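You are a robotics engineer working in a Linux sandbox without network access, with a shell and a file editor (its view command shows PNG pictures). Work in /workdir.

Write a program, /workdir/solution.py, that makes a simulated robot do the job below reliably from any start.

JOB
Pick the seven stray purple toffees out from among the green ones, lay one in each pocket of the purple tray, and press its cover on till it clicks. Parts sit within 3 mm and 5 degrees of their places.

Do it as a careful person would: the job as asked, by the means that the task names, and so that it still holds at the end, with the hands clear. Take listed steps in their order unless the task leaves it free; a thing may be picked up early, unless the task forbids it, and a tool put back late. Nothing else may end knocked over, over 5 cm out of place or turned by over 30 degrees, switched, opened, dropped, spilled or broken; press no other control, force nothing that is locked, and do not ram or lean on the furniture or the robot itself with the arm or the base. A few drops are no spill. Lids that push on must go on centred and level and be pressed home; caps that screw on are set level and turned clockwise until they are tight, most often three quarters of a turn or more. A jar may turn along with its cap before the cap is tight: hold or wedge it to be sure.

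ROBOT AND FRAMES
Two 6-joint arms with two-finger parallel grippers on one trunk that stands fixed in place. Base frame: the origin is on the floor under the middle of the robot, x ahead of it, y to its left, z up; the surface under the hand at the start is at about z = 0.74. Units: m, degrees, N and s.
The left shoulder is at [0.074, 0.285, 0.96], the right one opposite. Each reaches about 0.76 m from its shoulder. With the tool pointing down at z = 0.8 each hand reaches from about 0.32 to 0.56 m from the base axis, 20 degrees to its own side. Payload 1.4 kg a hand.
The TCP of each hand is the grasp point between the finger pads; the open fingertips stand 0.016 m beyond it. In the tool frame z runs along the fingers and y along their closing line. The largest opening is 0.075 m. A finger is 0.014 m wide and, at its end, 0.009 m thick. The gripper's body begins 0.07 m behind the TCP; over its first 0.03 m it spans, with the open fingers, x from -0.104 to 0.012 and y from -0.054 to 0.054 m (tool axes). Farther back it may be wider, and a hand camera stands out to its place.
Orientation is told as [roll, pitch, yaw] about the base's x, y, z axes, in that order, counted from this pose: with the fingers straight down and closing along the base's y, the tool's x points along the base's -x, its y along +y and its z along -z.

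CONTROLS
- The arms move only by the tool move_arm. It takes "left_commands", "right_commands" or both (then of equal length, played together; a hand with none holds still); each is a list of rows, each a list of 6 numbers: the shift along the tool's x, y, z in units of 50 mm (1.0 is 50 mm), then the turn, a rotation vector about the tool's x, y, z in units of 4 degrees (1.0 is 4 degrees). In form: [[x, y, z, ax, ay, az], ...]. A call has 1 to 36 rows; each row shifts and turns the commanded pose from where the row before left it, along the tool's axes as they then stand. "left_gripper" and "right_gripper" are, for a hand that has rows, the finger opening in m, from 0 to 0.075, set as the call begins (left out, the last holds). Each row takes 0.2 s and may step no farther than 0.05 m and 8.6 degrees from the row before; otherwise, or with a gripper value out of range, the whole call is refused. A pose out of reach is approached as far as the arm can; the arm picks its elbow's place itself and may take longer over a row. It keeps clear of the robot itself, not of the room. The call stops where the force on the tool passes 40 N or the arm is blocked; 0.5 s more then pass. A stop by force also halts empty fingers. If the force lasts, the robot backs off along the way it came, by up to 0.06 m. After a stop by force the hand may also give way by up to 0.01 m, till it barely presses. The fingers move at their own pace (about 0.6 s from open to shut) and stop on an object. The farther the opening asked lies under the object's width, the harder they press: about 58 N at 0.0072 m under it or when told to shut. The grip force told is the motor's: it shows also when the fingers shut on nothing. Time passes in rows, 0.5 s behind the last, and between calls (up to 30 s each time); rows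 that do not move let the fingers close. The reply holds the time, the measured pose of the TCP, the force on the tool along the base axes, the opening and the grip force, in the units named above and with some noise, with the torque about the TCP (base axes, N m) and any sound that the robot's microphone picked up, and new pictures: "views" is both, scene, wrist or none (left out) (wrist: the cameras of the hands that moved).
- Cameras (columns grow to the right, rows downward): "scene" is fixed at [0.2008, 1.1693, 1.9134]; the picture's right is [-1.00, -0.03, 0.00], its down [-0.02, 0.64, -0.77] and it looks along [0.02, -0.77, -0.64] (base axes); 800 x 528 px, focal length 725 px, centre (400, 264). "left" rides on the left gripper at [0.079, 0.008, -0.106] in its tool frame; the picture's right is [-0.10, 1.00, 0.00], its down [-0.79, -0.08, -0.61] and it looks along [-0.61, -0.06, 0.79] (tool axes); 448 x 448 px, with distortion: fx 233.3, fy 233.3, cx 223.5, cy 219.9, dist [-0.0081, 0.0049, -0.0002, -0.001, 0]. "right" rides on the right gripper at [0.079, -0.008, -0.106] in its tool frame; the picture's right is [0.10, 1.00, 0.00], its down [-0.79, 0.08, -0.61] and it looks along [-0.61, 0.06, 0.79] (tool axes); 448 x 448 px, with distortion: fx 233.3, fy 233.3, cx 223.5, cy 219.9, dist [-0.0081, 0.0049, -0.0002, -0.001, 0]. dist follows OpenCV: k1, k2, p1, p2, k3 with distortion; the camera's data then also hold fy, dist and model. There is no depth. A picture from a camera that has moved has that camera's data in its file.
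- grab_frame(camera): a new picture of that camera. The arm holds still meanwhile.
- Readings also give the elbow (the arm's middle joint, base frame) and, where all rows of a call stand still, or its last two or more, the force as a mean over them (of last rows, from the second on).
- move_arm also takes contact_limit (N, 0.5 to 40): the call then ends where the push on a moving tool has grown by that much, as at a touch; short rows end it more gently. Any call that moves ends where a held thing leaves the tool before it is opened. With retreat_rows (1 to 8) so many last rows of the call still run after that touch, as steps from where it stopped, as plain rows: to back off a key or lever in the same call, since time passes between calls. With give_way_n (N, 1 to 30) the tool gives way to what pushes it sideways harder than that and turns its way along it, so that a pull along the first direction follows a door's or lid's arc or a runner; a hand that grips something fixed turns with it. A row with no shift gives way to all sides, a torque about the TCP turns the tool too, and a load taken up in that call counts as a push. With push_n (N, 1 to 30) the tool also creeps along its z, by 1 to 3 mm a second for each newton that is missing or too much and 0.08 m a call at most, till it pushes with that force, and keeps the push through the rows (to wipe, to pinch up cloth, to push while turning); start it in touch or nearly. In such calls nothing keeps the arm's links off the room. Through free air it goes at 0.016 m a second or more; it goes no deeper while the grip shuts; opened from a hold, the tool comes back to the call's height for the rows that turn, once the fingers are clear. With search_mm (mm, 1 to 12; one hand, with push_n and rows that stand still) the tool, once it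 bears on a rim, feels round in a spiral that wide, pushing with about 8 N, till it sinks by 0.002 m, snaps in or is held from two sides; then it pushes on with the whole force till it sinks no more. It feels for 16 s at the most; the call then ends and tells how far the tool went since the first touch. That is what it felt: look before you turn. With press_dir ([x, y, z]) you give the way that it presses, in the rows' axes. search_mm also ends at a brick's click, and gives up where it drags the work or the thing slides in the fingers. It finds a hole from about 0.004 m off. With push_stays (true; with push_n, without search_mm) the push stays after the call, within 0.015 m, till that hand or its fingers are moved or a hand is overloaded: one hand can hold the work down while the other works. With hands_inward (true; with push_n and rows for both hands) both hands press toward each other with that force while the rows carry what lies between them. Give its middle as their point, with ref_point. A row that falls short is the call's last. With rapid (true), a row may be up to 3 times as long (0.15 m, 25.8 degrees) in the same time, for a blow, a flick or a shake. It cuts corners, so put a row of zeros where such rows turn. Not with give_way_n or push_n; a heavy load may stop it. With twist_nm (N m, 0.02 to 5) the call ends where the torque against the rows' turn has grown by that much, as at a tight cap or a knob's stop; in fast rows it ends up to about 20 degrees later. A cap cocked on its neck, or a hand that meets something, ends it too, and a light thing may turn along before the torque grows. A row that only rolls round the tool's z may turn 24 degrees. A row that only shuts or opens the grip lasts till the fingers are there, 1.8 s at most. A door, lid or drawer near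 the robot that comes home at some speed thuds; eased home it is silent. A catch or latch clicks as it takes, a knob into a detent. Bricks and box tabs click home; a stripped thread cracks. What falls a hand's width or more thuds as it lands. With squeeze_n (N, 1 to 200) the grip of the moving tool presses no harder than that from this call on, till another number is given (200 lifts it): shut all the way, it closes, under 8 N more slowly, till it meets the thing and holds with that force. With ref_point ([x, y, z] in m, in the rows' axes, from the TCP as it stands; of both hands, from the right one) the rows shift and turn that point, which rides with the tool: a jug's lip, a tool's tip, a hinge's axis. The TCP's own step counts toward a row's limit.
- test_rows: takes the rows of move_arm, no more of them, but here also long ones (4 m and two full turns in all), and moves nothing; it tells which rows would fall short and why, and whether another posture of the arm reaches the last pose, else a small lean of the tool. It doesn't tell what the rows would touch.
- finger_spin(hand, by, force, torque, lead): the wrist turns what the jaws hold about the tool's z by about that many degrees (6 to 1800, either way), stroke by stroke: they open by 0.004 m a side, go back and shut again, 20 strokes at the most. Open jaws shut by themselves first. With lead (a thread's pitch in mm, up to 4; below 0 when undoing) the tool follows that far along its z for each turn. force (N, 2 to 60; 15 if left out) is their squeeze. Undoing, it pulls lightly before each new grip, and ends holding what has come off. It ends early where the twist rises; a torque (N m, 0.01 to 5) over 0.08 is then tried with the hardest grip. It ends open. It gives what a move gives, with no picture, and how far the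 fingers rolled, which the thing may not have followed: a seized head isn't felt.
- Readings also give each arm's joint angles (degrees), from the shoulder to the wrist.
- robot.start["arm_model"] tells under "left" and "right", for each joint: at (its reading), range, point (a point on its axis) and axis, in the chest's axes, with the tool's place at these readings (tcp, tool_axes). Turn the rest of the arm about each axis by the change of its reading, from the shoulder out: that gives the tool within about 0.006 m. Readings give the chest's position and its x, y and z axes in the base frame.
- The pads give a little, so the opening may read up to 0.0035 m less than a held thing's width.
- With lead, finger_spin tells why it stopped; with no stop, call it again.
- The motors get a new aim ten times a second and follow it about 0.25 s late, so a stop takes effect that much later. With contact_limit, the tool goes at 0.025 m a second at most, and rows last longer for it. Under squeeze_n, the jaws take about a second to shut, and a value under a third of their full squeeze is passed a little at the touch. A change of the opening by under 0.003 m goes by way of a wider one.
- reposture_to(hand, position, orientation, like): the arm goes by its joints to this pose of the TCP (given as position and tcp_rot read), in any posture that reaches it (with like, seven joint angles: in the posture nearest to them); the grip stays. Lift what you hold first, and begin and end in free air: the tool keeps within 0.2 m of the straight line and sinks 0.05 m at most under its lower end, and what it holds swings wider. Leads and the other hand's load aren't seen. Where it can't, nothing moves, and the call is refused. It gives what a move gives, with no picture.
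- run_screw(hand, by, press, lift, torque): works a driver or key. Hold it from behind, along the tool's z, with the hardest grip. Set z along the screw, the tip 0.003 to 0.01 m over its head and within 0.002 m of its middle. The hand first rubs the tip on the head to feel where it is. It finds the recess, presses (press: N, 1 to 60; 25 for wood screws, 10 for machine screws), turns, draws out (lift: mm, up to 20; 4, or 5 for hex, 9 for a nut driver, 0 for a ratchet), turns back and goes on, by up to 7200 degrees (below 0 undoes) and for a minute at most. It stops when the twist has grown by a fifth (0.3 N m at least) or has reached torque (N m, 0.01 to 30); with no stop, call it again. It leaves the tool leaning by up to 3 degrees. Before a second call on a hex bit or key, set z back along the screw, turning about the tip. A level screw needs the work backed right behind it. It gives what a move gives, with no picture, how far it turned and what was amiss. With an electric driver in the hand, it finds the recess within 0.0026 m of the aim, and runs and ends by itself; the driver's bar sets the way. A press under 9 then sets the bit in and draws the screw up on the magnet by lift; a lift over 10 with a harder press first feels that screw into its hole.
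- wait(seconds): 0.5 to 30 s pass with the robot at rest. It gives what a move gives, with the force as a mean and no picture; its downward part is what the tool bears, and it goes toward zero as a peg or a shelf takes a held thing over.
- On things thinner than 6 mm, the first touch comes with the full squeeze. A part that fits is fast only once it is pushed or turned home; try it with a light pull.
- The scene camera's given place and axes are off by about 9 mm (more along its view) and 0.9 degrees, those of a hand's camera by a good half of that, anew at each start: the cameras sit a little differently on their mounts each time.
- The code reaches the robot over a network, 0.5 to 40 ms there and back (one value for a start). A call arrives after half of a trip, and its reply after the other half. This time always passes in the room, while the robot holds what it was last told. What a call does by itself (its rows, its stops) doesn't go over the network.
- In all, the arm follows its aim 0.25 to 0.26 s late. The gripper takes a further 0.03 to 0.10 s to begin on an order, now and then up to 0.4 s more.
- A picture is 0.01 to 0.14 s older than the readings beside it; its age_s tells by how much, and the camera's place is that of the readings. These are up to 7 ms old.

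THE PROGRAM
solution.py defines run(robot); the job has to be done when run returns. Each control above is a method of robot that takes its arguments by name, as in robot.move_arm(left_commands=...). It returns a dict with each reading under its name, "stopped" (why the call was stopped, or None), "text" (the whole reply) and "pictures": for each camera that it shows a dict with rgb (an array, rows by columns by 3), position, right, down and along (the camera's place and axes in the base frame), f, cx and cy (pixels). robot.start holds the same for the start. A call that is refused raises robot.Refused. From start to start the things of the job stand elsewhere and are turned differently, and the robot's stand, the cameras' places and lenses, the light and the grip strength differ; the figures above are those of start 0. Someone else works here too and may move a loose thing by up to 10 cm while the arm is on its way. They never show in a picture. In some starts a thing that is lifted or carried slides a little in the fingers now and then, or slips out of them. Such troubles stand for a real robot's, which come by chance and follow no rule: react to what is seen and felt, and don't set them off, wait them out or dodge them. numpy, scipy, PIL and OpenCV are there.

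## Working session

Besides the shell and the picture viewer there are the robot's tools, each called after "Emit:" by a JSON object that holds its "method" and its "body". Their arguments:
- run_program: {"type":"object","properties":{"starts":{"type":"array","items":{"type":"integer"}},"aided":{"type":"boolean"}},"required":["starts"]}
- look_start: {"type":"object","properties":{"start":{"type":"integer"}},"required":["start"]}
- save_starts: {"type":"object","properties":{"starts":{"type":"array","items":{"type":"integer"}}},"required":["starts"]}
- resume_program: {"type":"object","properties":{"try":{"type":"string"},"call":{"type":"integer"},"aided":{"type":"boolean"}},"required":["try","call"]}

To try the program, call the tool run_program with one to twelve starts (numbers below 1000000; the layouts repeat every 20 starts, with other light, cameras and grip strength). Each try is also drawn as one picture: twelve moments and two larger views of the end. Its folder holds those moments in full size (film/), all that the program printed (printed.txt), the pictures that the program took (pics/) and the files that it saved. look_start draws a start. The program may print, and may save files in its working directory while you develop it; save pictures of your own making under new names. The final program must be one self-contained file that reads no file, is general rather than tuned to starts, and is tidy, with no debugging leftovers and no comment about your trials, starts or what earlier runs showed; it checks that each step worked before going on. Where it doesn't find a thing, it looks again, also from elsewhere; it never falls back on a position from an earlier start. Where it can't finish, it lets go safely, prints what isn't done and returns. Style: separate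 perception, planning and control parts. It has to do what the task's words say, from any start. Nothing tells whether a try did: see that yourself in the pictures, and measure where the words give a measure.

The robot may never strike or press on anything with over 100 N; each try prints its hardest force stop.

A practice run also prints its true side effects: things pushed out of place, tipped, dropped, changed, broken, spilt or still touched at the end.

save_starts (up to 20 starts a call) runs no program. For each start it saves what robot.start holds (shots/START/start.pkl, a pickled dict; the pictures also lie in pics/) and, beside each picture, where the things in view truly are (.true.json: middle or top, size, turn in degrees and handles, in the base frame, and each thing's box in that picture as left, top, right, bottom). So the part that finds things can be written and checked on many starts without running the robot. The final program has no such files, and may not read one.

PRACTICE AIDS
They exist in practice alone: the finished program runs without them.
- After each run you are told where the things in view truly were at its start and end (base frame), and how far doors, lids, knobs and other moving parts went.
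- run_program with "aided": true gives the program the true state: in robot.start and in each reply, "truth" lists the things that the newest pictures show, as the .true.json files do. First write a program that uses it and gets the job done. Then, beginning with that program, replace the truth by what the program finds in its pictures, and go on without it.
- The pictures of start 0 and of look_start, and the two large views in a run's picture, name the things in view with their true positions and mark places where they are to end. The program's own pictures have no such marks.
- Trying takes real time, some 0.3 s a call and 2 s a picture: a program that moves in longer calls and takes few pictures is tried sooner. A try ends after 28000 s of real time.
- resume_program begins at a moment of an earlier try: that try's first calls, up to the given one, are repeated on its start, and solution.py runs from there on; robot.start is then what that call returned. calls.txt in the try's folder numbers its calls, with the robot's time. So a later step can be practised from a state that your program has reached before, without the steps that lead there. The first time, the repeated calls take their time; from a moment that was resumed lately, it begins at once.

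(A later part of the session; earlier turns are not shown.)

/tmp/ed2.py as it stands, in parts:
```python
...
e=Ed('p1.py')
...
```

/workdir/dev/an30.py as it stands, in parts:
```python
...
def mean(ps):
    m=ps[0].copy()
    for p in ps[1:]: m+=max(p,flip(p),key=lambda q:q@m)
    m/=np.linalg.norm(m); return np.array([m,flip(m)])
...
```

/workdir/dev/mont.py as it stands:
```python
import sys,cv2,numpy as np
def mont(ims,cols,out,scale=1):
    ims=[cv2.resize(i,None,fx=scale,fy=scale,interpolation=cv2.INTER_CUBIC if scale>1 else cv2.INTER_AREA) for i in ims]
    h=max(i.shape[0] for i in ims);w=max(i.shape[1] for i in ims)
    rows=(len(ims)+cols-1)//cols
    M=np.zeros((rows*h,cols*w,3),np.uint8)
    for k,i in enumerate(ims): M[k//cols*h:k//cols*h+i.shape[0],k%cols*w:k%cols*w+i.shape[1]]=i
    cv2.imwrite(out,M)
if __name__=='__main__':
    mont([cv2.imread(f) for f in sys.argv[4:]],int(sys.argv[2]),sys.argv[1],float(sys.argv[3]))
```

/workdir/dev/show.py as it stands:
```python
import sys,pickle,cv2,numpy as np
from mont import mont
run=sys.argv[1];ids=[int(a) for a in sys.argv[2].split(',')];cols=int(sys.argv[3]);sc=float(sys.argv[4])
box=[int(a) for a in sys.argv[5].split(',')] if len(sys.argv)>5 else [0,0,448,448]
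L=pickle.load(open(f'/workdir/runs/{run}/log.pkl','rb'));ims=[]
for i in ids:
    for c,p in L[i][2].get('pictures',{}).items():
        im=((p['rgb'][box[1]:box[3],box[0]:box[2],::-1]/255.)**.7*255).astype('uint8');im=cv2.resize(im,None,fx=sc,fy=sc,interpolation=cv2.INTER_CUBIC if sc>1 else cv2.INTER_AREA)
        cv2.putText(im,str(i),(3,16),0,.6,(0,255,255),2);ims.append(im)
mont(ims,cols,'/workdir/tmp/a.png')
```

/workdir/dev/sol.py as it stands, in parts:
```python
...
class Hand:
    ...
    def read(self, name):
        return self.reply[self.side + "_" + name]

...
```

```bash
cd /workdir; sed -n '836,1215p' runs/049_start153/trace.txt | grep -v "level" | sed -E 's/persist>//; s/centre_toffees>//; s/ +/ /g' | cut -c1-150 | grep -v "steer \[" | awk '/OFFSET/{printf "%s ", $0; next} /print/{printf "%s", $0; next} {print}' | cut -c1-330 | tail -150
```

```text
493 719.1 move_on><genexpr>>fill_pocket>put_in_pocket>grip r [0.2194, -0.2269, 0.7755] [1.1, 12.1, 13.3] F[-0.1, -0.2, -1.0] w0.0363 g0.1 
 # RELEASED 0
 # print [-0.75 1.5 0. ] 0.95 # OFFSET 0 [-0.75 1.5 0. ] 494 721.2 move_on><genexpr>>fill_pocket>put_in_pocket>rise r [0.2207, -0.227, 0.8363] [1.1, 12.0, 13.2] F[0.2, 0.0, -1.0] w0.0363 g0.0 
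497 724.7 inspect_tray>look_at>swing r [0.3183, -0.2727, 0.8593] [1.5, 17.7, 4.7] F[0.8, 0.3, 0.1] w0.0047 g0.1 
498 725.5 inspect_tray>look_at>swing r [0.3183, -0.2727, 0.8593] [1.5, 17.7, 4.7] F[1.2, 0.0, 0.9] w0.0047 g0.0 
 # print [-1. 1.25 0. ] 0.94 # OFFSET 0 [-1. 1.25 -0. ]  # print [ 1.5 1. -1.5] 0.93 # OFFSET 1 [ 1.5 1. -1.5]  # print [0.5 0.25 0.75] 0.9 # OFFSET 2 [0.5 0.25 0.75]  # print [1.5 1.25 0.75] 0.9 # OFFSET 3 [1.5 1.25 0.75]  # print [ 0.5 -0.5 1.5] 0.95 # OFFSET 4 [ 0.5 -0.5 1.5]  # print [-2. 1.75 0.75] 0.95 # OFFSET 5 [-2. 1.75
 # toffee [ 317.32 -318.86 762.86] 103.99 0.89 None
 # toffee [ 255.85 -355.96 761.93] 103.17 0.83 None
 # toffee [ 234.85 -272.6 776.75] 102.58 0.78 None
 # toffee [ 242.94 -311.64 773.19] 103.56 0.83 None
 # toffee [ 308.41 -274. 760.17] 102.6 0.78 None
 # print [-1.25 0.5 0.75] 0.92 # toffee [ 225.27 -227.68 761.12] 102.61 0.56 [ 223.86 -227.49 758. 102.75]
 # print [0.25 1.75 2.25] 0.95 # toffee [ 296.45 -236.72 772.37] 103.02 0.58 [ 296.33 -234.28 758. 104.25]
500 731.5 inspect_tray>look_at>swing r [0.3183, -0.2733, 0.8594] [1.5, 17.7, 4.7] F[0.6, 0.8, 1.0] w0.0047 g0.0 
 # print [-1. 1.25 0.75] 0.92 # OFFSET 0 [-1. 1.25 0.75]  # print [ 1.5 1. -0.75] 0.92 # OFFSET 1 [ 1.5 1. -0.75]  # print [0.5 0.25 0.75] 0.89 # OFFSET 2 [0.5 0.25 0.75]  # print [1.75 1.25 0.75] 0.9 # OFFSET 3 [1.75 1.25 0.75]  # print [ 0.5 -0.75 0.75] 0.96 # OFFSET 4 [ 0.5 -0.75 0.75]  # print [-1.75 1.75 0.75] 0.95 # OFFSET
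 # toffee [ 317.4 -319.26 762.15] 103.83 0.83 None
 # toffee [ 255.97 -356.26 761.78] 103.34 0.81 None
 # toffee [ 235. -272.87 777.22] 102.56 0.75 None
 # print [-1.25 0.75 0.75] 0.91 # toffee [ 224.57 -227.29 758.98] 102.61 0.58 [ 223.64 -227.73 758. 102.75]
 # toffee [ 308.51 -274.03 759.85] 102.66 0.75 None
 # print [-0.25 -2.75 0.75] 0.88 # toffee [ 243.05 -312.02 773.12] 103.87 0.69 [ 242.85 -314.03 758. 102.75]
 # print [0. 1.75 2.25] 0.95 # toffee [ 296.64 -236.73 771.86] 102.82 0.64 [ 296.4 -234.72 758. 104.25]
 # CENTRE 3 -5.0 [ 0. 0.87 15.36]
502 739.9 centre_toffee>swing r [0.2536, -0.3559, 0.8196] [2.4, 7.1, 13.8] F[1.4, 0.1, -0.2] w0.036 g0.1 
503 740.7 centre_toffee>swing r [0.2536, -0.3559, 0.8196] [2.4, 7.1, 13.8] F[0.2, -0.4, -0.4] w0.036 g0.0 
 # print [1.5 1.5 0.75] 0.97 # OFFSET 3 [1.5 1.5 0.75] 505 744.6 centre_toffee>go r [0.2537, -0.3546, 0.7869] [1.7, 7.1, 14.1] F[-0.4, -0.3, -0.8] w0.036 g0.1 
 # print [1.75 1.5 0. ] 0.96 # OFFSET 3 [1.75 1.5 0. ] 507 748.2 centre_toffee>steer>nudge r [0.2533, -0.3544, 0.7798] [1.3, 7.5, 13.9] F[1.5, -0.2, 1.1] w0.036 g0.0 
 # print [1.75 1.5 0. ] 0.95 # OFFSET 3 [1.75 1.5 0. ]  # print [1.75 1.5 0. ] 0.95 # OFFSET 3 [1.75 1.5 0. ] 509 751.0 centre_toffee>steer>nudge r [0.2543, -0.3549, 0.7728] [1.2, 7.2, 13.6] F[-0.3, 1.2, 0.6] w0.036 g0.2 
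510 751.8 centre_toffee>steer>nudge r [0.2543, -0.3549, 0.7728] [1.2, 7.2, 13.6] F[0.0, -0.7, 0.2] w0.036 g0.0 
 # print [1.75 1.5 0. ] 0.95 # OFFSET 3 [1.75 1.5 0. ] 512 755.5 centre_toffee>grip r [0.2543, -0.3545, 0.773] [1.2, 7.3, 13.7] F[-0.6, 0.8, 1.8] w0.0297 g4.5 
 # PINCH 0.0 29.7
 # print [ 1.5 1.75 -0.75] 0.94 # OFFSET 3 [ 1.5 1.75 -0.75] 514 757.7 centre_toffee>steer>nudge r [0.2546, -0.3544, 0.7727] [1.1, 7.1, 13.9] F[1.7, 0.2, 3.0] w0.0296 g3.9 
 # print [ 1.75 1.5 -0.75] 0.94 # OFFSET 3 [ 1.75 1.5 -0.75] 516 759.8 centre_toffee>steer>nudge r [0.2545, -0.3538, 0.7728] [0.8, 6.9, 14.4] F[0.8, -0.7, 0.8] w0.0294 g4.1 
 # print [1.25 1.75 0. ] 0.94 # OFFSET 3 [1.25 1.75 0. ] 518 762.0 centre_toffee>steer>nudge r [0.2543, -0.3537, 0.7726] [0.7, 6.9, 14.6] F[1.2, -1.1, 5.2] w0.0294 g3.4 
 # print [1.25 1.5 0.75] 0.94 # OFFSET 3 [1.25 1.5 0.75] 520 764.2 centre_toffee>steer>nudge r [0.2535, -0.3539, 0.7727] [0.7, 6.8, 14.4] F[1.5, -0.9, 3.7] w0.0294 g3.3 
 # print [1.25 1.25 0.75] 0.94 # OFFSET 3 [1.25 1.25 0.75] 522 766.6 centre_toffee>steer>nudge r [0.2536, -0.3536, 0.7724] [0.5, 6.5, 14.0] F[1.8, 0.1, 5.5] w0.0294 g3.5 
 # print [1. 1. 0.] 0.93 # OFFSET 3 [1. 1. 0.] 524 768.9 centre_toffee>steer>nudge r [0.2535, -0.3534, 0.7722] [0.4, 6.4, 13.9] F[1.6, 0.0, 6.8] w0.0294 g4.5 
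 # print [1. 0.75 0. ] 0.93 # OFFSET 3 [1. 0.75 0. ] 526 771.7 centre_toffee>grip r [0.2524, -0.353, 0.7713] [0.5, 6.8, 13.7] F[2.1, -0.3, 5.9] w0.0356 g0.0 
 # print [0.75 0.5 0.75] 0.93 # OFFSET 3 [0.75 0.5 0.75] 527 773.8 centre_toffee>rise r [0.2451, -0.3505, 0.8333] [0.8, 7.6, 13.6] F[-0.3, -0.5, -1.6] w0.0356 g0.0 
 # CENTRE 1 -10.0 [ 0. 1.74 15.8 ]
530 776.5 centre_toffee>swing r [0.2337, -0.2695, 0.8173] [0.4, 12.7, 13.0] F[-2.2, -1.0, 0.2] w0.0356 g0.0 
 # print [1. 1.5 0.75] 0.92 # OFFSET 1 [1. 1.5 0.75] 532 780.4 centre_toffee>go r [0.2339, -0.2691, 0.7895] [0.9, 12.9, 14.0] F[-0.1, -1.0, 0.8] w0.0356 g0.2 
 # print [ 1.25 1.5 -0.75] 0.91 # OFFSET 1 [ 1.25 1.5 -0.75] 534 783.8 centre_toffee>steer>nudge r [0.235, -0.2682, 0.782] [1.6, 12.7, 13.6] F[0.0, 0.6, 1.0] w0.0356 g0.0 
 # print [1.25 1.5 0. ] 0.91 # OFFSET 1 [1.25 1.5 0. ] 536 786.0 centre_toffee>steer>nudge r [0.2342, -0.2692, 0.7817] [1.5, 12.9, 13.3] F[0.4, -0.3, 0.5] w0.0356 g0.1 
 # print [ 1. 1.5 -0.75] 0.9 # OFFSET 1 [ 1. 1.5 -0.75]  # print [ 1. 1.5 -0.75] 0.9 # OFFSET 1 [ 1. 1.5 -0.75] 538 789.0 centre_toffee>steer>nudge r [0.2349, -0.2703, 0.7751] [1.5, 12.7, 13.0] F[-0.4, 0.6, 1.1] w0.0356 g0.0 
 # print [ 1. 1.75 -0.75] 0.91 # OFFSET 1 [ 1. 1.75 -0.75] 540 792.9 centre_toffee>grip r [0.2346, -0.2706, 0.7765] [1.8, 12.9, 12.8] F[-0.6, 0.6, 2.9] w0.0259 g2.6 
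 # PINCH 0.0 25.9
542 795.2 centre_toffee>grip r [0.2345, -0.2704, 0.7764] [1.8, 12.9, 12.8] F[-0.7, -0.1, 1.0] w0.035 g0.0 
 # print [0.5 1.25 0. ] 0.94 # OFFSET 1 [0.5 1.25 0. ] 544 797.5 centre_toffee>steer>nudge r [0.2345, -0.2702, 0.773] [1.4, 12.7, 13.2] F[0.3, -0.4, 2.7] w0.035 g0.1 
 # print [0.5 1.25 0. ] 0.94 # OFFSET 1 [0.5 1.25 0. ] 546 800.8 centre_toffee>grip r [0.2345, -0.2704, 0.7728] [1.2, 12.8, 13.2] F[0.0, -0.6, 2.5] w0.0307 g5.1 
 # PINCH -1.5 30.7
 # print [1.5 1.25 0. ] 0.92 # OFFSET 1 [1.5 1.25 0. ] 548 803.0 centre_toffee>steer>nudge r [0.2344, -0.2702, 0.7728] [1.2, 12.8, 13.2] F[-0.4, -0.3, 2.6] w0.0307 g5.0 
 # print [1.5 1.25 0. ] 0.92 # OFFSET 1 [1.5 1.25 0. ] 550 805.3 centre_toffee>steer>nudge r [0.2344, -0.2699, 0.7728] [1.2, 12.8, 13.3] F[0.9, -0.8, 3.6] w0.0307 g5.3 
 # print [1.5 1.25 0. ] 0.93 # OFFSET 1 [1.5 1.25 0. ] 552 807.4 centre_toffee>steer>nudge r [0.2344, -0.2699, 0.7727] [1.1, 12.7, 13.3] F[1.8, -1.1, 3.4] w0.0307 g5.6 
 # print [ 1.5 1.25 -0.75] 0.93 # OFFSET 1 [ 1.5 1.25 -0.75] 554 809.7 centre_toffee>steer>nudge r [0.2344, -0.2699, 0.7727] [1.1, 12.6, 13.6] F[2.7, -1.5, 3.5] w0.0307 g5.5 
 # print [1.75 1.25 0. ] 0.92 # OFFSET 1 [1.75 1.25 0. ] 556 812.0 centre_toffee>steer>nudge r [0.2342, -0.2697, 0.7727] [0.8, 12.2, 13.7] F[2.4, -1.8, 4.1] w0.0307 g5.2 
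 # print [1.5 1.5 0. ] 0.92 # OFFSET 1 [1.5 1.5 0. ] 558 814.0 centre_toffee>steer>nudge r [0.234, -0.2696, 0.7727] [0.5, 11.9, 13.7] F[2.2, -2.0, 5.2] w0.0307 g5.2 
 # print [1.5 1.25 0. ] 0.92 # OFFSET 1 [1.5 1.25 0. ] 560 817.2 centre_toffee>grip r [0.2345, -0.2713, 0.7735] [-0.8, 12.1, 13.7] F[1.0, -2.0, 4.0] w0.0353 g0.1 
 # print [1.75 1.25 0. ] 0.94 # OFFSET 1 [1.75 1.25 0. ] 561 819.4 centre_toffee>rise r [0.2274, -0.2668, 0.8355] [1.0, 12.7, 13.9] F[-0.2, 0.0, -1.0] w0.0354 g0.2 
 # CENTRE 5 -5.0 [ 0. 0.87 15.36]
564 822.1 centre_toffee>swing r [0.3054, -0.2705, 0.8192] [1.5, 7.8, 14.3] F[-1.4, 0.7, 0.6] w0.0354 g0.1 
 # print [-1.75 1.75 1.5 ] 0.96 # OFFSET 5 [-1.75 1.75 1.5 ] 566 826.3 centre_toffee>go r [0.31, -0.2732, 0.7872] [1.2, 7.5, 14.7] F[-0.1, 0.0, 0.8] w0.0354 g0.0 
567 827.0 centre_toffee>go r [0.3099, -0.2732, 0.7871] [1.2, 7.5, 14.7] F[0.0, 0.2, -0.9] w0.0354 g0.1 
 # print [-1.75 1.75 0.75] 0.96 # OFFSET 5 [-1.75 1.75 0.75] 569 830.7 centre_toffee>steer>nudge r [0.3083, -0.2739, 0.7813] [1.2, 7.4, 14.5] F[-0.2, -0.8, -0.3] w0.0354 g0.0 
 # print [-1.75 1.75 0.75] 0.95 # OFFSET 5 [-1.75 1.75 0.75]  # print [-1.75 1.75 0.75] 0.95 # OFFSET 5 [-1.75 1.75 0.75] 571 833.9 centre_toffee>steer>nudge r [0.309, -0.2747, 0.7723] [1.2, 7.5, 14.2] F[-0.6, 0.3, 1.4] w0.0354 g0.1 
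572 834.7 centre_toffee>steer>nudge r [0.309, -0.2747, 0.7723] [1.2, 7.5, 14.2] F[0.1, 0.2, 1.3] w0.0354 g0.1 
 # print [-1.75 1.75 0.75] 0.95 # OFFSET 5 [-1.75 1.75 0.75] 574 838.4 centre_toffee>grip r [0.3088, -0.2744, 0.7727] [1.2, 7.6, 14.1] F[0.0, -0.3, 1.7] w0.0297 g5.9 
 # PINCH 0.0 29.7
 # print [-1.75 2. 0.75] 0.95 # OFFSET 5 [-1.75 2. 0.75] 576 840.7 centre_toffee>steer>nudge r [0.3091, -0.2754, 0.7728] [1.3, 7.6, 13.7] F[1.0, 0.3, 1.9] w0.0296 g5.6 
 # print [-1.25 1.75 0.75] 0.95 # OFFSET 5 [-1.25 1.75 0.75] 578 843.1 centre_toffee>steer>nudge r [0.3089, -0.2759, 0.7725] [1.6, 7.5, 13.0] F[2.2, 0.4, 2.1] w0.0296 g5.4 
 # print [-0.75 1.25 0. ] 0.95 # OFFSET 5 [-0.75 1.25 0. ] 580 845.4 centre_toffee>steer>nudge r [0.3082, -0.2769, 0.7725] [1.6, 7.4, 12.8] F[1.3, 0.6, 2.1] w0.0296 g5.4 
 # print [ 0. 0.25 -0.75] 0.95 # OFFSET 5 [-0. 0.25 -0.75] 582 848.5 centre_toffee>grip r [0.3068, -0.2775, 0.7716] [1.4, 7.5, 12.9] F[1.2, -0.1, 0.3] w0.0356 g0.1 
 # print [ 0.25 0. -0.75] 0.95 # OFFSET 5 [ 0.25 0. -0.75] 583 850.2 centre_toffee>rise r [0.3059, -0.2781, 0.8338] [1.4, 7.7, 12.8] F[-0.6, -0.1, -1.3] w0.0356 g0.1 
586 853.1 inspect_tray>look_at>swing r [0.3166, -0.2765, 0.8582] [0.6, 17.5, 4.5] F[0.2, 1.4, -0.1] w0.0 g0.0 
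 # print [-1. 1.5 -1.5] 0.92 # OFFSET 0 [-1. 1.5 -1.5]  # print [1.75 1. 0.75] 0.95 # OFFSET 1 [1.75 1. 0.75]  # print [-13.75 -1.25 -0.75] 0.6 # print [0.5 0.5 0.75] 0.9 # OFFSET 3 [0.5 0.5 0.75]  # print [ 0.5 -0.75 0.75] 0.95 # OFFSET 4 [ 0.5 -0.75 0.75]  # print [ 0.25 0.25 -0.75] 0.96 # OFFSET 5 [ 0.25 0.25 -0.75]  # print 
588 859.8 inspect_tray>look_at>swing r [0.2988, -0.3129, 0.8686] [1.1, 22.4, -3.9] F[1.3, 0.8, -0.3] w0.0039 g0.0 
 # print [-14.5 -1. -1.5] 0.61 # POCKETS [] [0, 1, 2, 3, 4, 5, 6] [2]
590 862.5 inspect_tray>look_at>swing r [0.2686, -0.31, 0.8817] [1.1, 8.3, -3.8] F[1.2, -0.4, 0.5] w0.0039 g0.2 
591 863.2 inspect_tray>look_at>swing r [0.2686, -0.31, 0.8817] [1.1, 8.3, -3.8] F[1.1, -0.4, 0.8] w0.0039 g0.1 
 # print [-9.25 0.25 -2.25] 0.54 # POCKETS [] [0, 1, 2, 3, 4, 5, 6] [2]
593 865.7 inspect_tray>look_at>swing r [0.2566, -0.3077, 0.8825] [0.9, 2.8, -3.7] F[1.0, -0.4, 0.5] w0.0039 g0.1 
 # print [-8.75 0. -0.75] 0.53 # POCKETS [] [0, 1, 2, 3, 4, 5, 6] [2]
 # toffee [ 251.09 -352.82 766.32] 103.91 0.78 None
 # toffee [ 285.04 -238.64 778.43] 103.01 0.92 None
 # toffee [ 222.09 -227.48 763.68] 102.94 0.75 None
 # toffee [ 300.8 -274.86 769.03] 103.75 0.83 None
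 # print [-0.75 1.75 1.5 ] 0.94 # toffee [ 231.89 -270.41 765.5 ] 102.06 0.69 [ 233.22 -270.6 758. 103.5 ]
 # print [ 3.25 1.5 -1.5 ] 0.53 # toffee [ 239.68 -305.23 766.51] 103.56 0.67 None
 # print [1.25 2.25 3.75] 0.77 # toffee [ 315.64 -317.11 760.58] 104.71 0.69 [ 316.31 -316.74 758. 105.75]
595 871.3 survey>locate_bin>look_at>swing r [0.2948, -0.0204, 0.918] [1.0, 2.2, 50.0] F[-1.1, -0.6, 0.1] w0.0039 g0.0 
 # bin score 31.72
 # bin score 67.6
 # NEXT [ 239.68 -305.23 766.51] 103.56 0
597 881.8 move_on>fill_pocket>plan>examine>look_at>swing r [0.2582, -0.3015, 0.8497] [1.5, 2.7, -1.6] F[0.7, 0.0, 0.0] w0.0039 g0.1 
 # toffee [ 231.39 -271.79 760.73] 101.37 0.72 None
 # print [4. 0. 1.5] 0.54 # toffee [ 237.65 -307.69 765.4 ] 103.25 0.56 None
 # toffee [ 250.22 -354.13 762.74] 104.59 0.89 None
 # plan right 98 16 cost 0.8 grip 0.6 w 0.042 lean -10 tilt 0 wall 6.9 nb 2.9
599 884.4 move_on>fill_pocket>pick>swing r [0.2391, -0.3073, 0.8453] [2.5, 11.5, 13.1] F[-0.5, 0.6, -0.1] w0.0421 g0.0 
 # print [ 1.5 1. -1.5] 0.57 # toffee [ 237.23 -307.46 764.16] 103.21 0.61 None
601 886.7 move_on>fill_pocket>pick>go r [0.2393, -0.3072, 0.8052] [2.5, 11.6, 13.3] F[-0.3, 0.4, 1.1] w0.0421 g0.1 
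 # print [ 1.75 0.75 -2.25] 0.56 # toffee [ 237.81 -306.37 761.49] 102.97 0.64 None
603 888.8 move_on>fill_pocket>pick>steer>nudge r [0.2402, -0.3063, 0.7976] [2.3, 11.8, 13.8] F[-0.4, -0.3, 0.9] w0.0421 g0.0 
 # print [ 2. 0.5 -0.75] 0.55 # toffee [ 237.47 -306.08 761.77] 102.96 0.61 None
 # print [ 1.5 0.25 -0.75] 0.55 # toffee [ 237.47 -306.08 761.78] 102.96 0.61 None
605 891.4 move_on>fill_pocket>pick>steer>nudge r [0.2392, -0.3065, 0.7868] [2.3, 11.6, 13.6] F[0.9, -0.2, 0.7] w0.0421 g0.0 
 # print [2.25 0.5 0. ] 0.49 # toffee [ 237.6 -305.93 761.1 ] 102.75 0.61 None
 # print [ 0.5 0. -6. ] 0.5 # toffee [ 237.7 -305.87 760.91] 102.77 0.61 None
607 893.9 move_on>fill_pocket>pick>reach_down>steer>nudge r [0.2391, -0.3054, 0.7793] [2.3, 11.6, 13.3] F[-1.3, -1.4, 5.2] w0.042 g0.0 
 # print [ 1.25 0. -6. ] 0.47 # toffee [ 237.34 -305.29 761.33] 102.78 0.56 None
609 896.0 move_on>fill_pocket>pick>reach_down>steer>nudge r [0.2397, -0.3051, 0.779] [2.3, 12.0, 13.3] F[0.0, -1.2, 7.5] w0.042 g0.1 
 # print [ 0.75 -0.25 -3.75] 0.49 # toffee [ 237.78 -305.25 761.9 ] 102.98 0.58 None
610 898.2 move_on>fill_pocket>pick>grip r [0.2366, -0.2999, 0.7803] [3.7, 12.5, 13.2] F[-1.0, -0.1, 0.5] w0.0193 g3.1 stopped in row 1 (right hand): t
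611 899.5 move_on>fill_pocket>pick>grip r [0.2366, -0.3003, 0.78] [3.6, 12.4, 13.1] F[1.5, 0.3, 1.1] w0.0206 g2.0 
612 900.7 recover>rise r [0.2359, -0.2991, 0.8361] [3.6, 12.2, 13.1] F[1.5, -1.4, -3.5] w0.0201 g0.1 
615 904.0 inspect_tray>look_at>swing r [0.3177, -0.2719, 0.8625] [1.9, 16.9, 5.5] F[-0.8, -0.6, 0.8] w0.005 g0.1 
616 904.8 inspect_tray>look_at>swing r [0.3177, -0.2719, 0.8625] [1.9, 16.9, 5.5] F[-0.4, -0.6, -0.7] w0.005 g0.1 
 # print [-1. 1.5 0. ] 0.93 # OFFSET 0 [-1. 1.5 0. ]  # print [1.75 0.5 0.75] 0.95 # OFFSET 1 [1.75 0.5 0.75]  # print [-17.75 2.25 -18. ] 0.59 # print [0.5 0.5 0. ] 0.91 # OFFSET 3 [0.5 0.5 0. ]  # print [ 0.25 -0.75 0.75] 0.96 # OFFSET 4 [ 0.25 -0.75 0.75]  # print [ 0. 0. -0.75] 0.95 # OFFSET 5 [ 0. 0. -0.75]  # print [1. 0.5
618 911.7 inspect_tray>look_at>swing r [0.2979, -0.3111, 0.8714] [1.7, 22.3, -3.6] F[1.2, -0.7, -1.0] w0.005 g0.1 
 # print [-15.25 0.5 0. ] 0.55 # POCKETS [] [0, 1, 3, 4, 5, 6] [2]
620 914.5 inspect_tray>look_at>swing r [0.2668, -0.3091, 0.8848] [1.5, 8.4, -3.6] F[1.9, -0.9, -0.6] w0.005 g0.0 
 # print [-18.25 4.5 -12.75] 0.53 # POCKETS [] [0, 1, 3, 4, 5, 6] [2]
622 916.8 inspect_tray>look_at>swing r [0.2552, -0.3079, 0.8837] [1.3, 2.5, -3.8] F[1.6, -1.0, -0.3] w0.005 g0.0 
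623 917.6 inspect_tray>look_at>swing r [0.2552, -0.3079, 0.8836] [1.3, 2.5, -3.8] F[0.6, -1.3, 0.5] w0.005 g0.0 
 # print [-14.5 2.75 -3. ] 0.47 # POCKETS [] [0, 1, 3, 4, 5, 6] [2]
 # toffee [ 251.13 -352.49 765.82] 103.69 0.78 None
 # toffee [ 285.58 -237.82 777.06] 103.33 0.89 None
 # toffee [ 221.54 -227.68 764.42] 103.25 0.72 None
 # toffee [ 300.59 -274.37 768.88] 103.69 0.83 None
 # toffee [ 230.25 -270.5 769.07] 103.86 0.81 None
 # print [1. 0.25 3.75] 0.77
```

```bash
cd /workdir/dev; python3 show.py 049_start153 538,540,542,544,546,558,560,564,586 3 2.2 110,60,340,260
```

```text
(no output)
```

View /workdir/tmp/a.png

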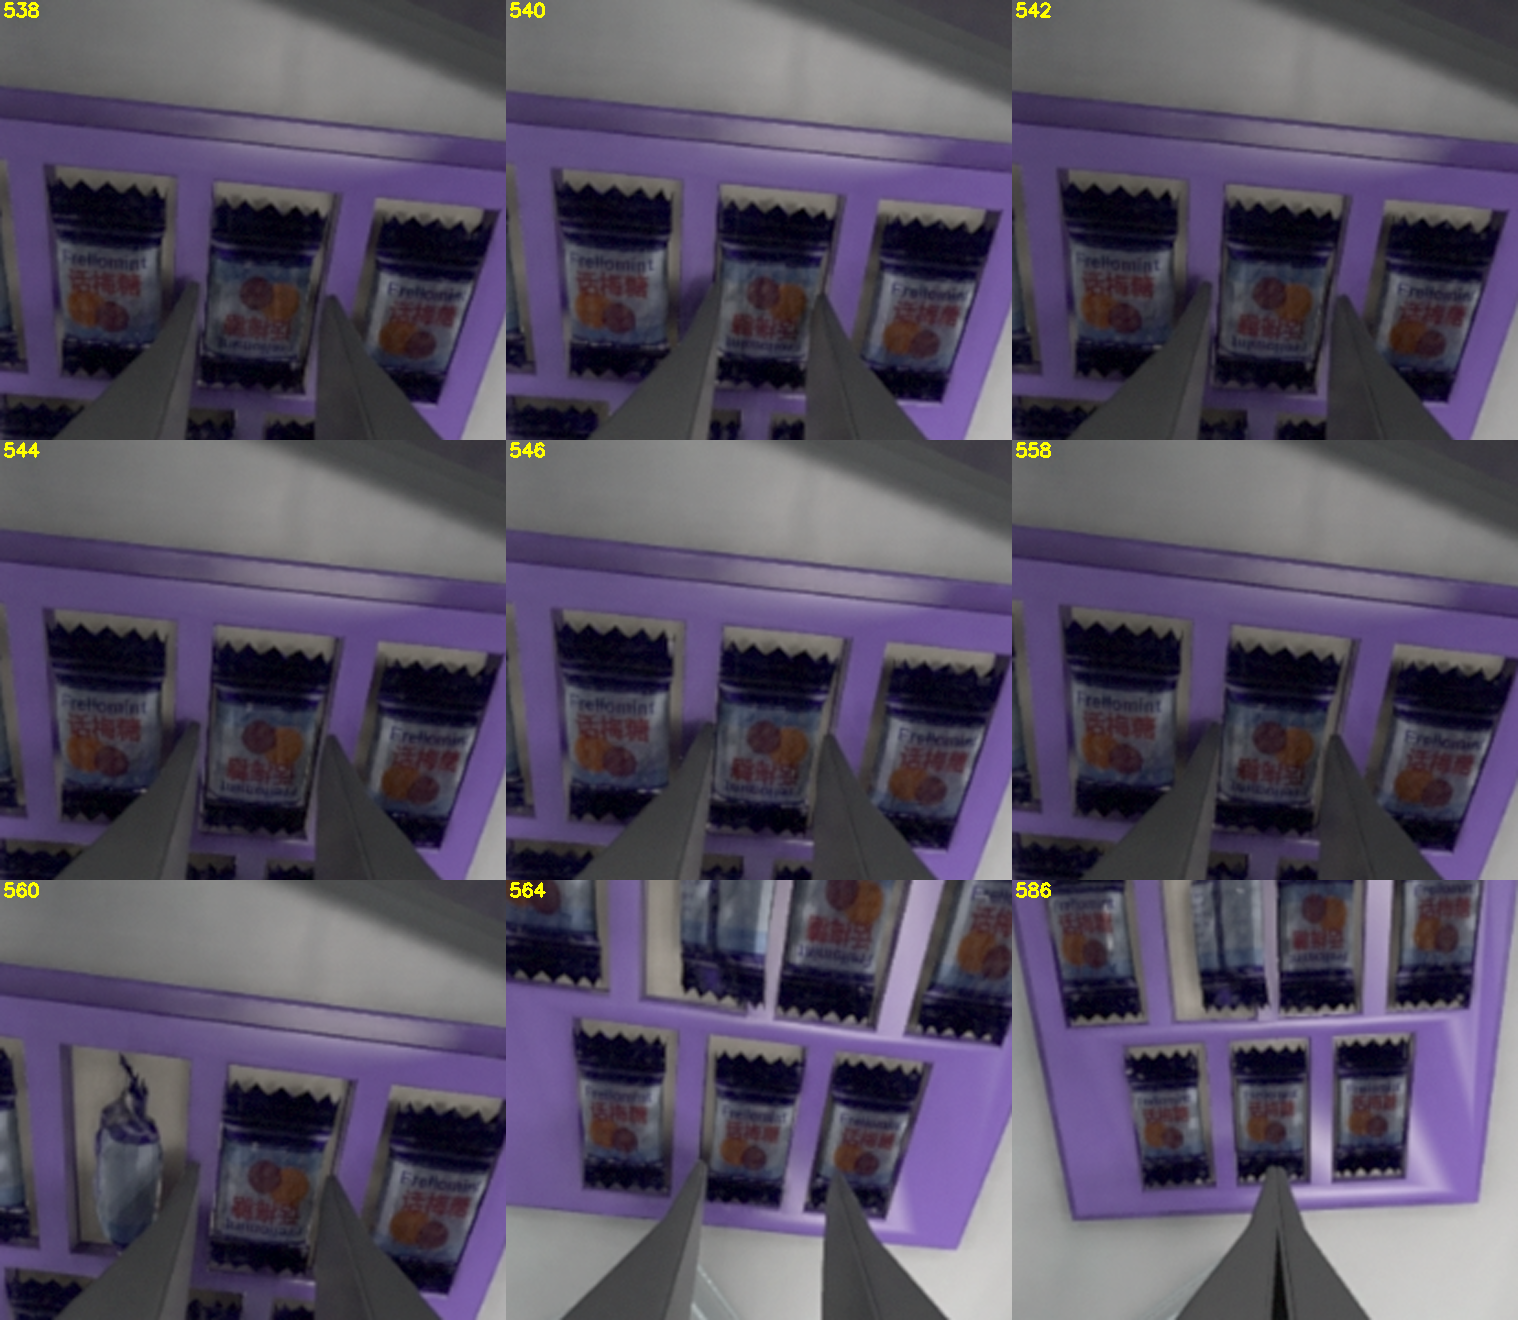

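```bash
cd /workdir; ls runs/049_start153/; cat dev/ends.py; python3 - <<'E'
import glob,re,numpy as np
np.set_printoptions(suppress=True,precision=2,linewidth=200)
first=[];npinch=[];wid=[]
for d in sorted(glob.glob('/workdir/runs/03[345]_*/trace.txt'))+sorted(glob.glob('/workdir/runs/049_*/trace.txt')):
    T=open(d).read().split('\n'); off={}; got=None
    for l in T:
        m=re.match(r'\s*# OFFSET (\d) \[(.*)\]',l)
        if m: off[int(m[1])]=np.array(m[2].split(),float)
        if ('# CENTRE' in l or 'take_cover' in l) and got is None and len(off)==7: got=dict(off)
    if got: first+=list(got.values())
    npinch.append(sum('# CENTRE' in l for l in T))
    wid+=[tuple(map(float,l.split()[2:4])) for l in T if '# PINCH' in l]
f=np.array(first); n=np.hypot(f[:,0],f[:,1])
print(len(f),f.std(0),[(t,(n>t).sum()) for t in (1.8,2,2.2,2.3,2.4,2.5,2.7,3,3.5)],(abs(f[:,2])>3.5).sum())
print(f[n>2.2])
print(npinch,sum(npinch))
w=np.array(wid)
for h in (0,-1.5,-3): print(h,np.sort(w[w[:,0]==h,1]))
E
```

```text
calls.txt
film
film.png
log.pkl
map01.png
map02.png
map03.png
map04.png
map05.png
map06.png
map07.png
map08.png
map09.png
map10.png
map11.png
map12.png
map13.png
map14.png
map15.png
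map16.png
map17.png
map18.png
map19.png
map20.png
map21.png
map22.png
map23.png
map24.png
map25.png
pics
printed.txt
solution.py
trace.txt
import sys,numpy as np
P=np.array([(44.2*(i-1.5),-36.1) for i in range(4)]+[(44.2*(i-1),36.1) for i in range(3)])
for line in sys.stdin:
    if not line.strip(): continue
    s,rest=line.split(':'); v=np.array(rest.replace(';',' ').split(),float).reshape(-1,3); t,f=v[0],v[1:8]
    best=None
    for dy in (0,):
        a=np.radians(t[2]+dy); R=np.array([[np.cos(a),np.sin(a)],[-np.sin(a),np.cos(a)]]); q=(f[:,:2]-t[:2])@R.T
        d=q[:,None]-P[None]; k=np.linalg.norm(d,axis=2).argmin(1); o=d[np.arange(7),k]
    turn=(f[:,2]-t[2]+90)%180-90
    print(s,'ok' if len(set(k))==7 else 'DOUBLE','max',np.linalg.norm(o,axis=1).max().round(1),'turn',np.abs(turn).max(),' '.join(f"{k[i]}:({o[i,0]:.1f},{o[i,1]:.1f})" for i in np.argsort(k)))
322 [1.03 1.75 1.72] [(1.8, np.int64(96)), (2, np.int64(66)), (2.2, np.int64(44)), (2.3, np.int64(41)), (2.4, np.int64(35)), (2.5, np.int64(28)), (2.7, np.int64(21)), (3, np.int64(16)), (3.5, np.int64(16))] 12
[[-1.15  2.02  3.  ]
 [-0.75 -5.75  0.  ]
 [ 0.99 -2.25  0.75]
 [-1.5   2.   -0.75]
 [ 1.75  1.47  3.75]
 [-1.74  1.52  0.  ]
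 [-1.26 -6.25 -0.75]
 [ 0.03 -3.99  2.25]
 [-2.    1.75  0.  ]
 [-1.    2.5   0.  ]
 [ 2.   -1.25  0.75]
 [-2.    1.    0.75]
 [-3.5  -1.98  3.75]
 [-2.25 -1.75  0.75]
 [-2.01 -2.    0.  ]
 [ 1.24 -9.    0.  ]
 [-0.5   5.25  0.75]
 [-0.5  -9.75  3.75]
 [-1.46  2.03  0.  ]
 [ 1.32  4.53 18.  ]
 [-1.25  2.5  -0.  ]
 [-0.99  2.25  0.  ]
 [-1.    2.27  0.75]
 [-1.29  2.26 -2.25]
 [ 1.25 -2.   -0.  ]
 [ 2.73  2.78  6.  ]
 [-1.75  2.    0.  ]
 [-1.01 -7.74  2.25]
 [-0.75 -9.5   0.75]
 [-2.06  1.82 -0.75]
 [-1.76  1.75 -0.75]
 [ 1.5   1.74  0.75]
 [-2.    4.25 -0.75]
 [-0.74  2.25 -0.75]
 [-1.76  2.27  0.75]
 [ 0.82  4.77  1.5 ]
 [-1.76 -9.75 -0.  ]
 [-1.74  1.75  1.5 ]
 [-0.98 -3.74  1.5 ]
 [ 1.75  3.5   0.75]
 [-1.25 -2.25  0.75]
 [ 1.75 -2.   -0.75]
 [-1.75  1.75  0.75]
 [ 1.75  1.5   1.5 ]]
[3, 2, 0, 4, 2, 4, 5, 6, 0, 6, 5, 6, 2, 0, 1, 3, 4, 2, 7, 3, 2, 5, 3, 2, 0, 1, 2, 0, 2, 3, 9, 3, 11, 9, 1, 5, 2, 1, 3, 3, 3, 0, 0, 4, 3, 5, 2, 6] 155
0 [24.3 24.3 24.6 24.7 24.8 24.9 24.9 25.  25.2 25.2 25.2 25.3 25.4 25.4 25.4 25.9 26.3 26.3 26.9 27.5 27.5 27.7 28.  28.2 28.3 28.4 28.4 28.4 28.5 28.5 28.7 28.8 28.8 28.8 28.8 28.9 28.9 28.9 29.
 29.  29.  29.  29.1 29.1 29.1 29.2 29.2 29.3 29.3 29.3 29.4 29.4 29.5 29.5 29.5 29.5 29.5 29.5 29.5 29.6 29.6 29.7 29.7 29.7 29.7 29.7 29.7 29.7 29.8 29.9 29.9 29.9 29.9 30.  30.  30.  30.1 30.2
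 30.2 30.2 30.3 30.3 30.3 30.3 30.3 30.3 30.4 30.4 30.4 30.4 30.4 30.4 30.4 30.4 30.5 30.5 30.5 30.5 30.5 30.5 30.5 30.5 30.5 30.5 30.6 30.6 30.6 30.6 30.6 30.6 30.6 30.6 30.6 30.6 30.7 30.7 30.7
 30.7 30.7 30.7 30.7 30.7 30.7 30.7 30.7 30.7 30.7 30.7 30.7 30.8 30.8 30.8 30.8 30.8 30.8 30.8 30.8 30.8 30.8 30.8 30.8 30.8 30.8 30.9 30.9 30.9 30.9 31.  31.  31.1 31.1 31.3 31.6]
-1.5 [28.8 29.6 29.7 30.1 30.2 30.3 30.3 30.4 30.4 30.4 30.4 30.4 30.5 30.5 30.5 30.5 30.5 30.5 30.5 30.5 30.5 30.6 30.6 30.6 30.6 30.6 30.6 30.6 30.6 30.6 30.6 30.6 30.6 30.6 30.6 30.7 30.7 30.7 30.7
 30.7 30.7 30.7 30.7 30.7 30.7 30.7 30.7 30.7 30.8 30.8 30.8 30.8 30.8 30.8 30.9 30.9 31.  31.  31.  31. ]
-3 [30.6 30.8]
```

```bash
cd /workdir; cat > tmp/e049.txt <<'E'
121: 275 -243 -88; 310 -197 92; 239 -266 90; 239 -178 93; 312 -241 92; 240 -311 93; 240 -223 -88; 313 -286 92
127: 336 -530 -64; 294 -524 116; 275 -486 117; 347 -474 -64; 334 -604 116; 313 -565 -64; 388 -553 116; 368 -513 116
151: 277 -496 -90; 313 -452 90; 241 -564 90; 313 -539 -88; 314 -498 90; 240 -474 -90; 240 -520 91; 240 -428 90
147: 335 -530 -64; 292 -526 117; 272 -485 116; 332 -605 -65; 315 -564 116; 387 -552 -64; 367 -513 115; 347 -472 116
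150: 257 -280 -95; 294 -282 85; 289 -326 85; 218 -297 85; 297 -239 85; 215 -344 -95; 222 -255 86; 225 -211 -94
157: 274 -258 -91; 309 -258 89; 239 -192 89; 236 -324 -90; 309 -305 89; 236 -280 90; 309 -213 89; 238 -234 89
141: 273 -244 -88; 308 -199 91; 239 -311 92; 238 -267 -87; 310 -244 92; 236 -222 92; 235 -179 -88; 309 -287 93
148: 278 -296 -80; 307 -246 102; 253 -368 100; 246 -325 100; 313 -290 97; 238 -281 99; 230 -237 -80; 322 -333 101
156: 255 -269 -88; 292 -314 92; 289 -223 92; 219 -292 94; 292 -269 92; 217 -204 -86; 221 -336 92; 217 -249 -88
142: 268 -294 -89; 305 -337 90; 304 -248 89; 231 -318 -89; 304 -292 90; 232 -270 -89; 231 -359 -89; 231 -228 90
155: 286 -291 -88; 321 -246 92; 249 -270 93; 325 -334 -89; 323 -291 92; 250 -314 -87; 252 -360 -89; 247 -225 -88
E
python3 dev/ends.py < tmp/e049.txt > tmp/o.txt; cat tmp/o.txt; python3 - <<'E'
import re,numpy as np
np.set_printoptions(suppress=True,precision=2,linewidth=200)
E=[];M=[];Tt=[]
for l in open('/workdir/tmp/o.txt'):
    s=l.split()[0]; t=np.array([list(map(float,x)) for x in re.findall(r'\(([-\d.]+),([-\d.]+)\)',l)])
    off={}
    for k in open(f'/workdir/runs/049_start{s}/trace.txt'):
        m=re.match(r'\s*# OFFSET (\d) \[(.*)\]',k)
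        if m: off[int(m[1])]=np.array(m[2].split(),float)
    m=np.array([off[i][:2] for i in range(7)]); e=t-m
    print(s,'mean',e.mean(0),'sd',e.std(0)); E.append(e); M.append(m); Tt.append(t)
E=np.array(E);M=np.array(M);Tt=np.array(Tt)
print('all',E.reshape(-1,2).mean(0),E.reshape(-1,2).std(0),'within',(E-E.mean(1,keepdims=True)).reshape(-1,2).std(0)*np.sqrt(7/6)); print(E.mean(0).T)
for a in (0,1): print(np.polyfit(M[...,a].ravel(),Tt[...,a].ravel(),1))
E
```

```text
121 ok max 2.4 turn 2.0 0:(0.1,2.4) 1:(0.9,1.8) 2:(-0.4,-0.7) 3:(0.4,-1.3) 4:(-0.6,0.5) 5:(-0.7,0.9) 6:(0.1,0.4)
127 ok max 2.1 turn 1.0 0:(0.0,0.6) 1:(-1.7,1.0) 2:(-0.7,0.1) 3:(-0.7,1.9) 4:(-1.3,-1.7) 5:(-1.3,0.1) 6:(-0.7,0.6)
151 ok max 2.2 turn 2.0 0:(-1.7,-0.9) 1:(0.1,-0.9) 2:(1.9,-0.9) 3:(1.7,0.1) 4:(0.2,-0.1) 5:(2.0,0.9) 6:(-1.2,-0.1)
147 ok max 3.2 turn 1.0 0:(-1.8,-0.8) 1:(-0.3,-0.8) 2:(-0.3,3.2) 3:(-0.2,0.5) 4:(-2.7,0.1) 5:(-1.3,0.1) 6:(-1.6,1.0)
150 ok max 2.2 turn 1.0 0:(0.4,-1.8) 1:(0.2,-0.9) 2:(-1.8,-1.3) 3:(1.1,-0.2) 4:(-0.1,0.2) 5:(-1.2,0.9) 6:(-1.2,-0.2)
157 ok max 2.4 turn 1.0 0:(0.9,-0.0) 1:(-1.3,-0.3) 2:(0.6,-1.5) 3:(0.4,-0.7) 4:(-1.4,-1.9) 5:(-0.6,-1.1) 6:(2.2,-0.3)
141 ok max 1.6 turn 1.0 0:(0.0,0.4) 1:(-1.2,-0.1) 2:(-0.3,0.3) 3:(-0.5,-0.2) 4:(0.4,0.4) 5:(1.3,0.9) 6:(0.0,-1.6)
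148 ok max 1.1 turn 3.0 0:(-0.1,-0.9) 1:(0.4,-0.7) 2:(0.9,-0.4) 3:(0.3,-1.0) 4:(-0.0,1.1) 5:(0.2,-0.6) 6:(-0.1,0.8)
156 ok max 2.2 turn 2.0 0:(0.0,0.4) 1:(0.8,-1.2) 2:(-0.4,-0.7) 3:(-0.5,-0.2) 4:(-0.6,-0.5) 5:(1.3,0.9) 6:(2.1,-0.7)
142 ok max 2.8 turn 2.0 0:(-0.3,0.3) 1:(-2.5,0.5) 2:(1.3,-1.3) 3:(-2.0,-2.0) 4:(-1.2,0.7) 5:(-1.4,-0.1) 6:(-0.6,0.1)
155 ok max 1.6 turn 1.0 0:(-1.0,-0.6) 1:(-0.2,-0.1) 2:(-0.4,-0.7) 3:(1.5,-0.3) 4:(0.4,0.4) 5:(1.3,0.9) 6:(0.1,1.4)
121 mean [0.36 0.04] sd [0.22 0.37]
127 mean [-0.7  -0.02] sd [0.43 0.46]
151 mean [ 0.18 -0.56] sd [0.4  0.25]
147 mean [-0.28  0.51] sd [0.4  0.68]
150 mean [-0.19 -0.72] sd [0.39 0.35]
157 mean [ 0.36 -0.51] sd [0.39 0.46]
141 mean [-0.15 -0.09] sd [0.42 0.56]
148 mean [ 0.51 -0.17] sd [0.48 0.4 ]
156 mean [ 0.39 -0.36] sd [0.3  0.34]
142 mean [-0.56 -0.15] sd [0.52 0.55]
155 mean [0.46 0.14] sd [0.33 0.35]
all [ 0.03 -0.17] [0.57 0.56] within [0.43 0.48]
[[ 0.25  0.2   0.04 -0.18  0.08 -0.01 -0.13]
 [-0.01  0.07 -0.1   0.12 -0.48 -0.36 -0.44]]
[1.01 0.04]
[ 0.92 -0.16]
```

```bash
cd /workdir; wc -l dev/p1.py dev/p2.py dev/p3.py; cat dev/final.sh; cat dev/mk.sh; grep -n "def " dev/p3.py
```

```text
   902 dev/p1.py
   554 dev/p2.py
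   763 dev/p3.py
  2219 total
#!/bin/bash
cd /workdir; cat dev/p1.py dev/p2.py dev/p3.py | grep -vE '^\s*dbg(_map)?\(' > solution.py; python3 -m py_compile solution.py
#!/bin/bash
cd /workdir; cat dev/p1.py dev/p2.py ${1:-dev/p3.py} dev/harness.py > solution.py; cp solution.py dev/sol.py; python3 -m py_compile solution.py
5:def within(x, y, z, turn):
10:def check(condition, what):
15:def need(found, what):
27:    def __init__(self, robot):
43:    def work_with(self, hand):
56:    def calibrate(self, hand):
74:    def check_hold(self, hand):
84:    def release(self, hand):
89:    def set_down(self, hand, tool):
95:    def recover(self):
112:    def look_at(self, hand, target, distance, **options):
119:    def lookouts(self, near):
124:    def locate_tray(self):
134:    def follow_tray(self):
138:    def follow_seated(self, number):
147:    def judge_pocket(self, number):
156:    def loose_on_tray(self):
163:    def inspect_tray(self):
183:    def pockets(self):
192:    def note_toffees(self, found):
197:    def locate_bin(self):
209:    def bin_for(self, hand):
212:    def follow_bin(self, hand, reach=50 * MM):
219:    def survey(self, on_tray):
221:        def look_over(centre, reach):
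243:    def examine(self, hand, toffee):
255:    def failed_near(self, toffee):
258:    def plan(self, hand, toffee, places, most, **options):
260:        def failures(grip):
273:    def draw_tray(self, draw):
276:        def aim(height):
288:    def draw_tray_out(self):
303:    def draw_bin_out(self):
326:    def look_into_bin(self, hand):
334:    def pick(self, hand, move):
336:        def aim(tool, height):
341:        def reach_down(tool):
371:    def note_success(self):
376:    def aim_at_tray(self, place, height):
382:    def misfit(self, place, points):
387:    def deliver(self, step):
399:    def put_in_pocket(self):
409:        def aim(extra=0.0):
414:        def lined_up(tolerance):
415:            def test(off):
437:    def fill_pocket(self, toffee, most):
447:    def bring_nearer(self, hand, toffee, most):
449:        def has_room(tool):
467:    def lay_in_bin(self, hand, place):
483:    def slide(self, hand, draw, extra=0.0):
490:    def slide_free(self, hand, toffee, anyhow):
507:    def turns_had(self, toffee):
510:    def move_on(self, toffee):
512:        def grips(most):
526:    def fill_tray(self):
544:    def off_centre(self, number):
549:    def askew(self, shift, turn):
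553:    def centre_toffee(self, number, pinch):
558:        def astride(height):
565:        def centred(height):
592:    def slide_back(self, number, pinch):
602:    def centre_toffees(self):
618:    def search_cover(self):
629:    def locate_cover(self):
632:    def grip_cover(self, cover, grip):
635:        def above(height):
652:    def bring_cover_nearer(self, cover):
662:    def take_cover(self):
674:    def push_cover_home(self, place):
689:    def press_cover_on(self):
695:        def lined_up(height, tolerance, _):
709:    def sees_cover_on(self):
720:    def close_tray(self):
731:    def persist(self, step, tries):
749:    def run(self):
762:def run(robot):
```

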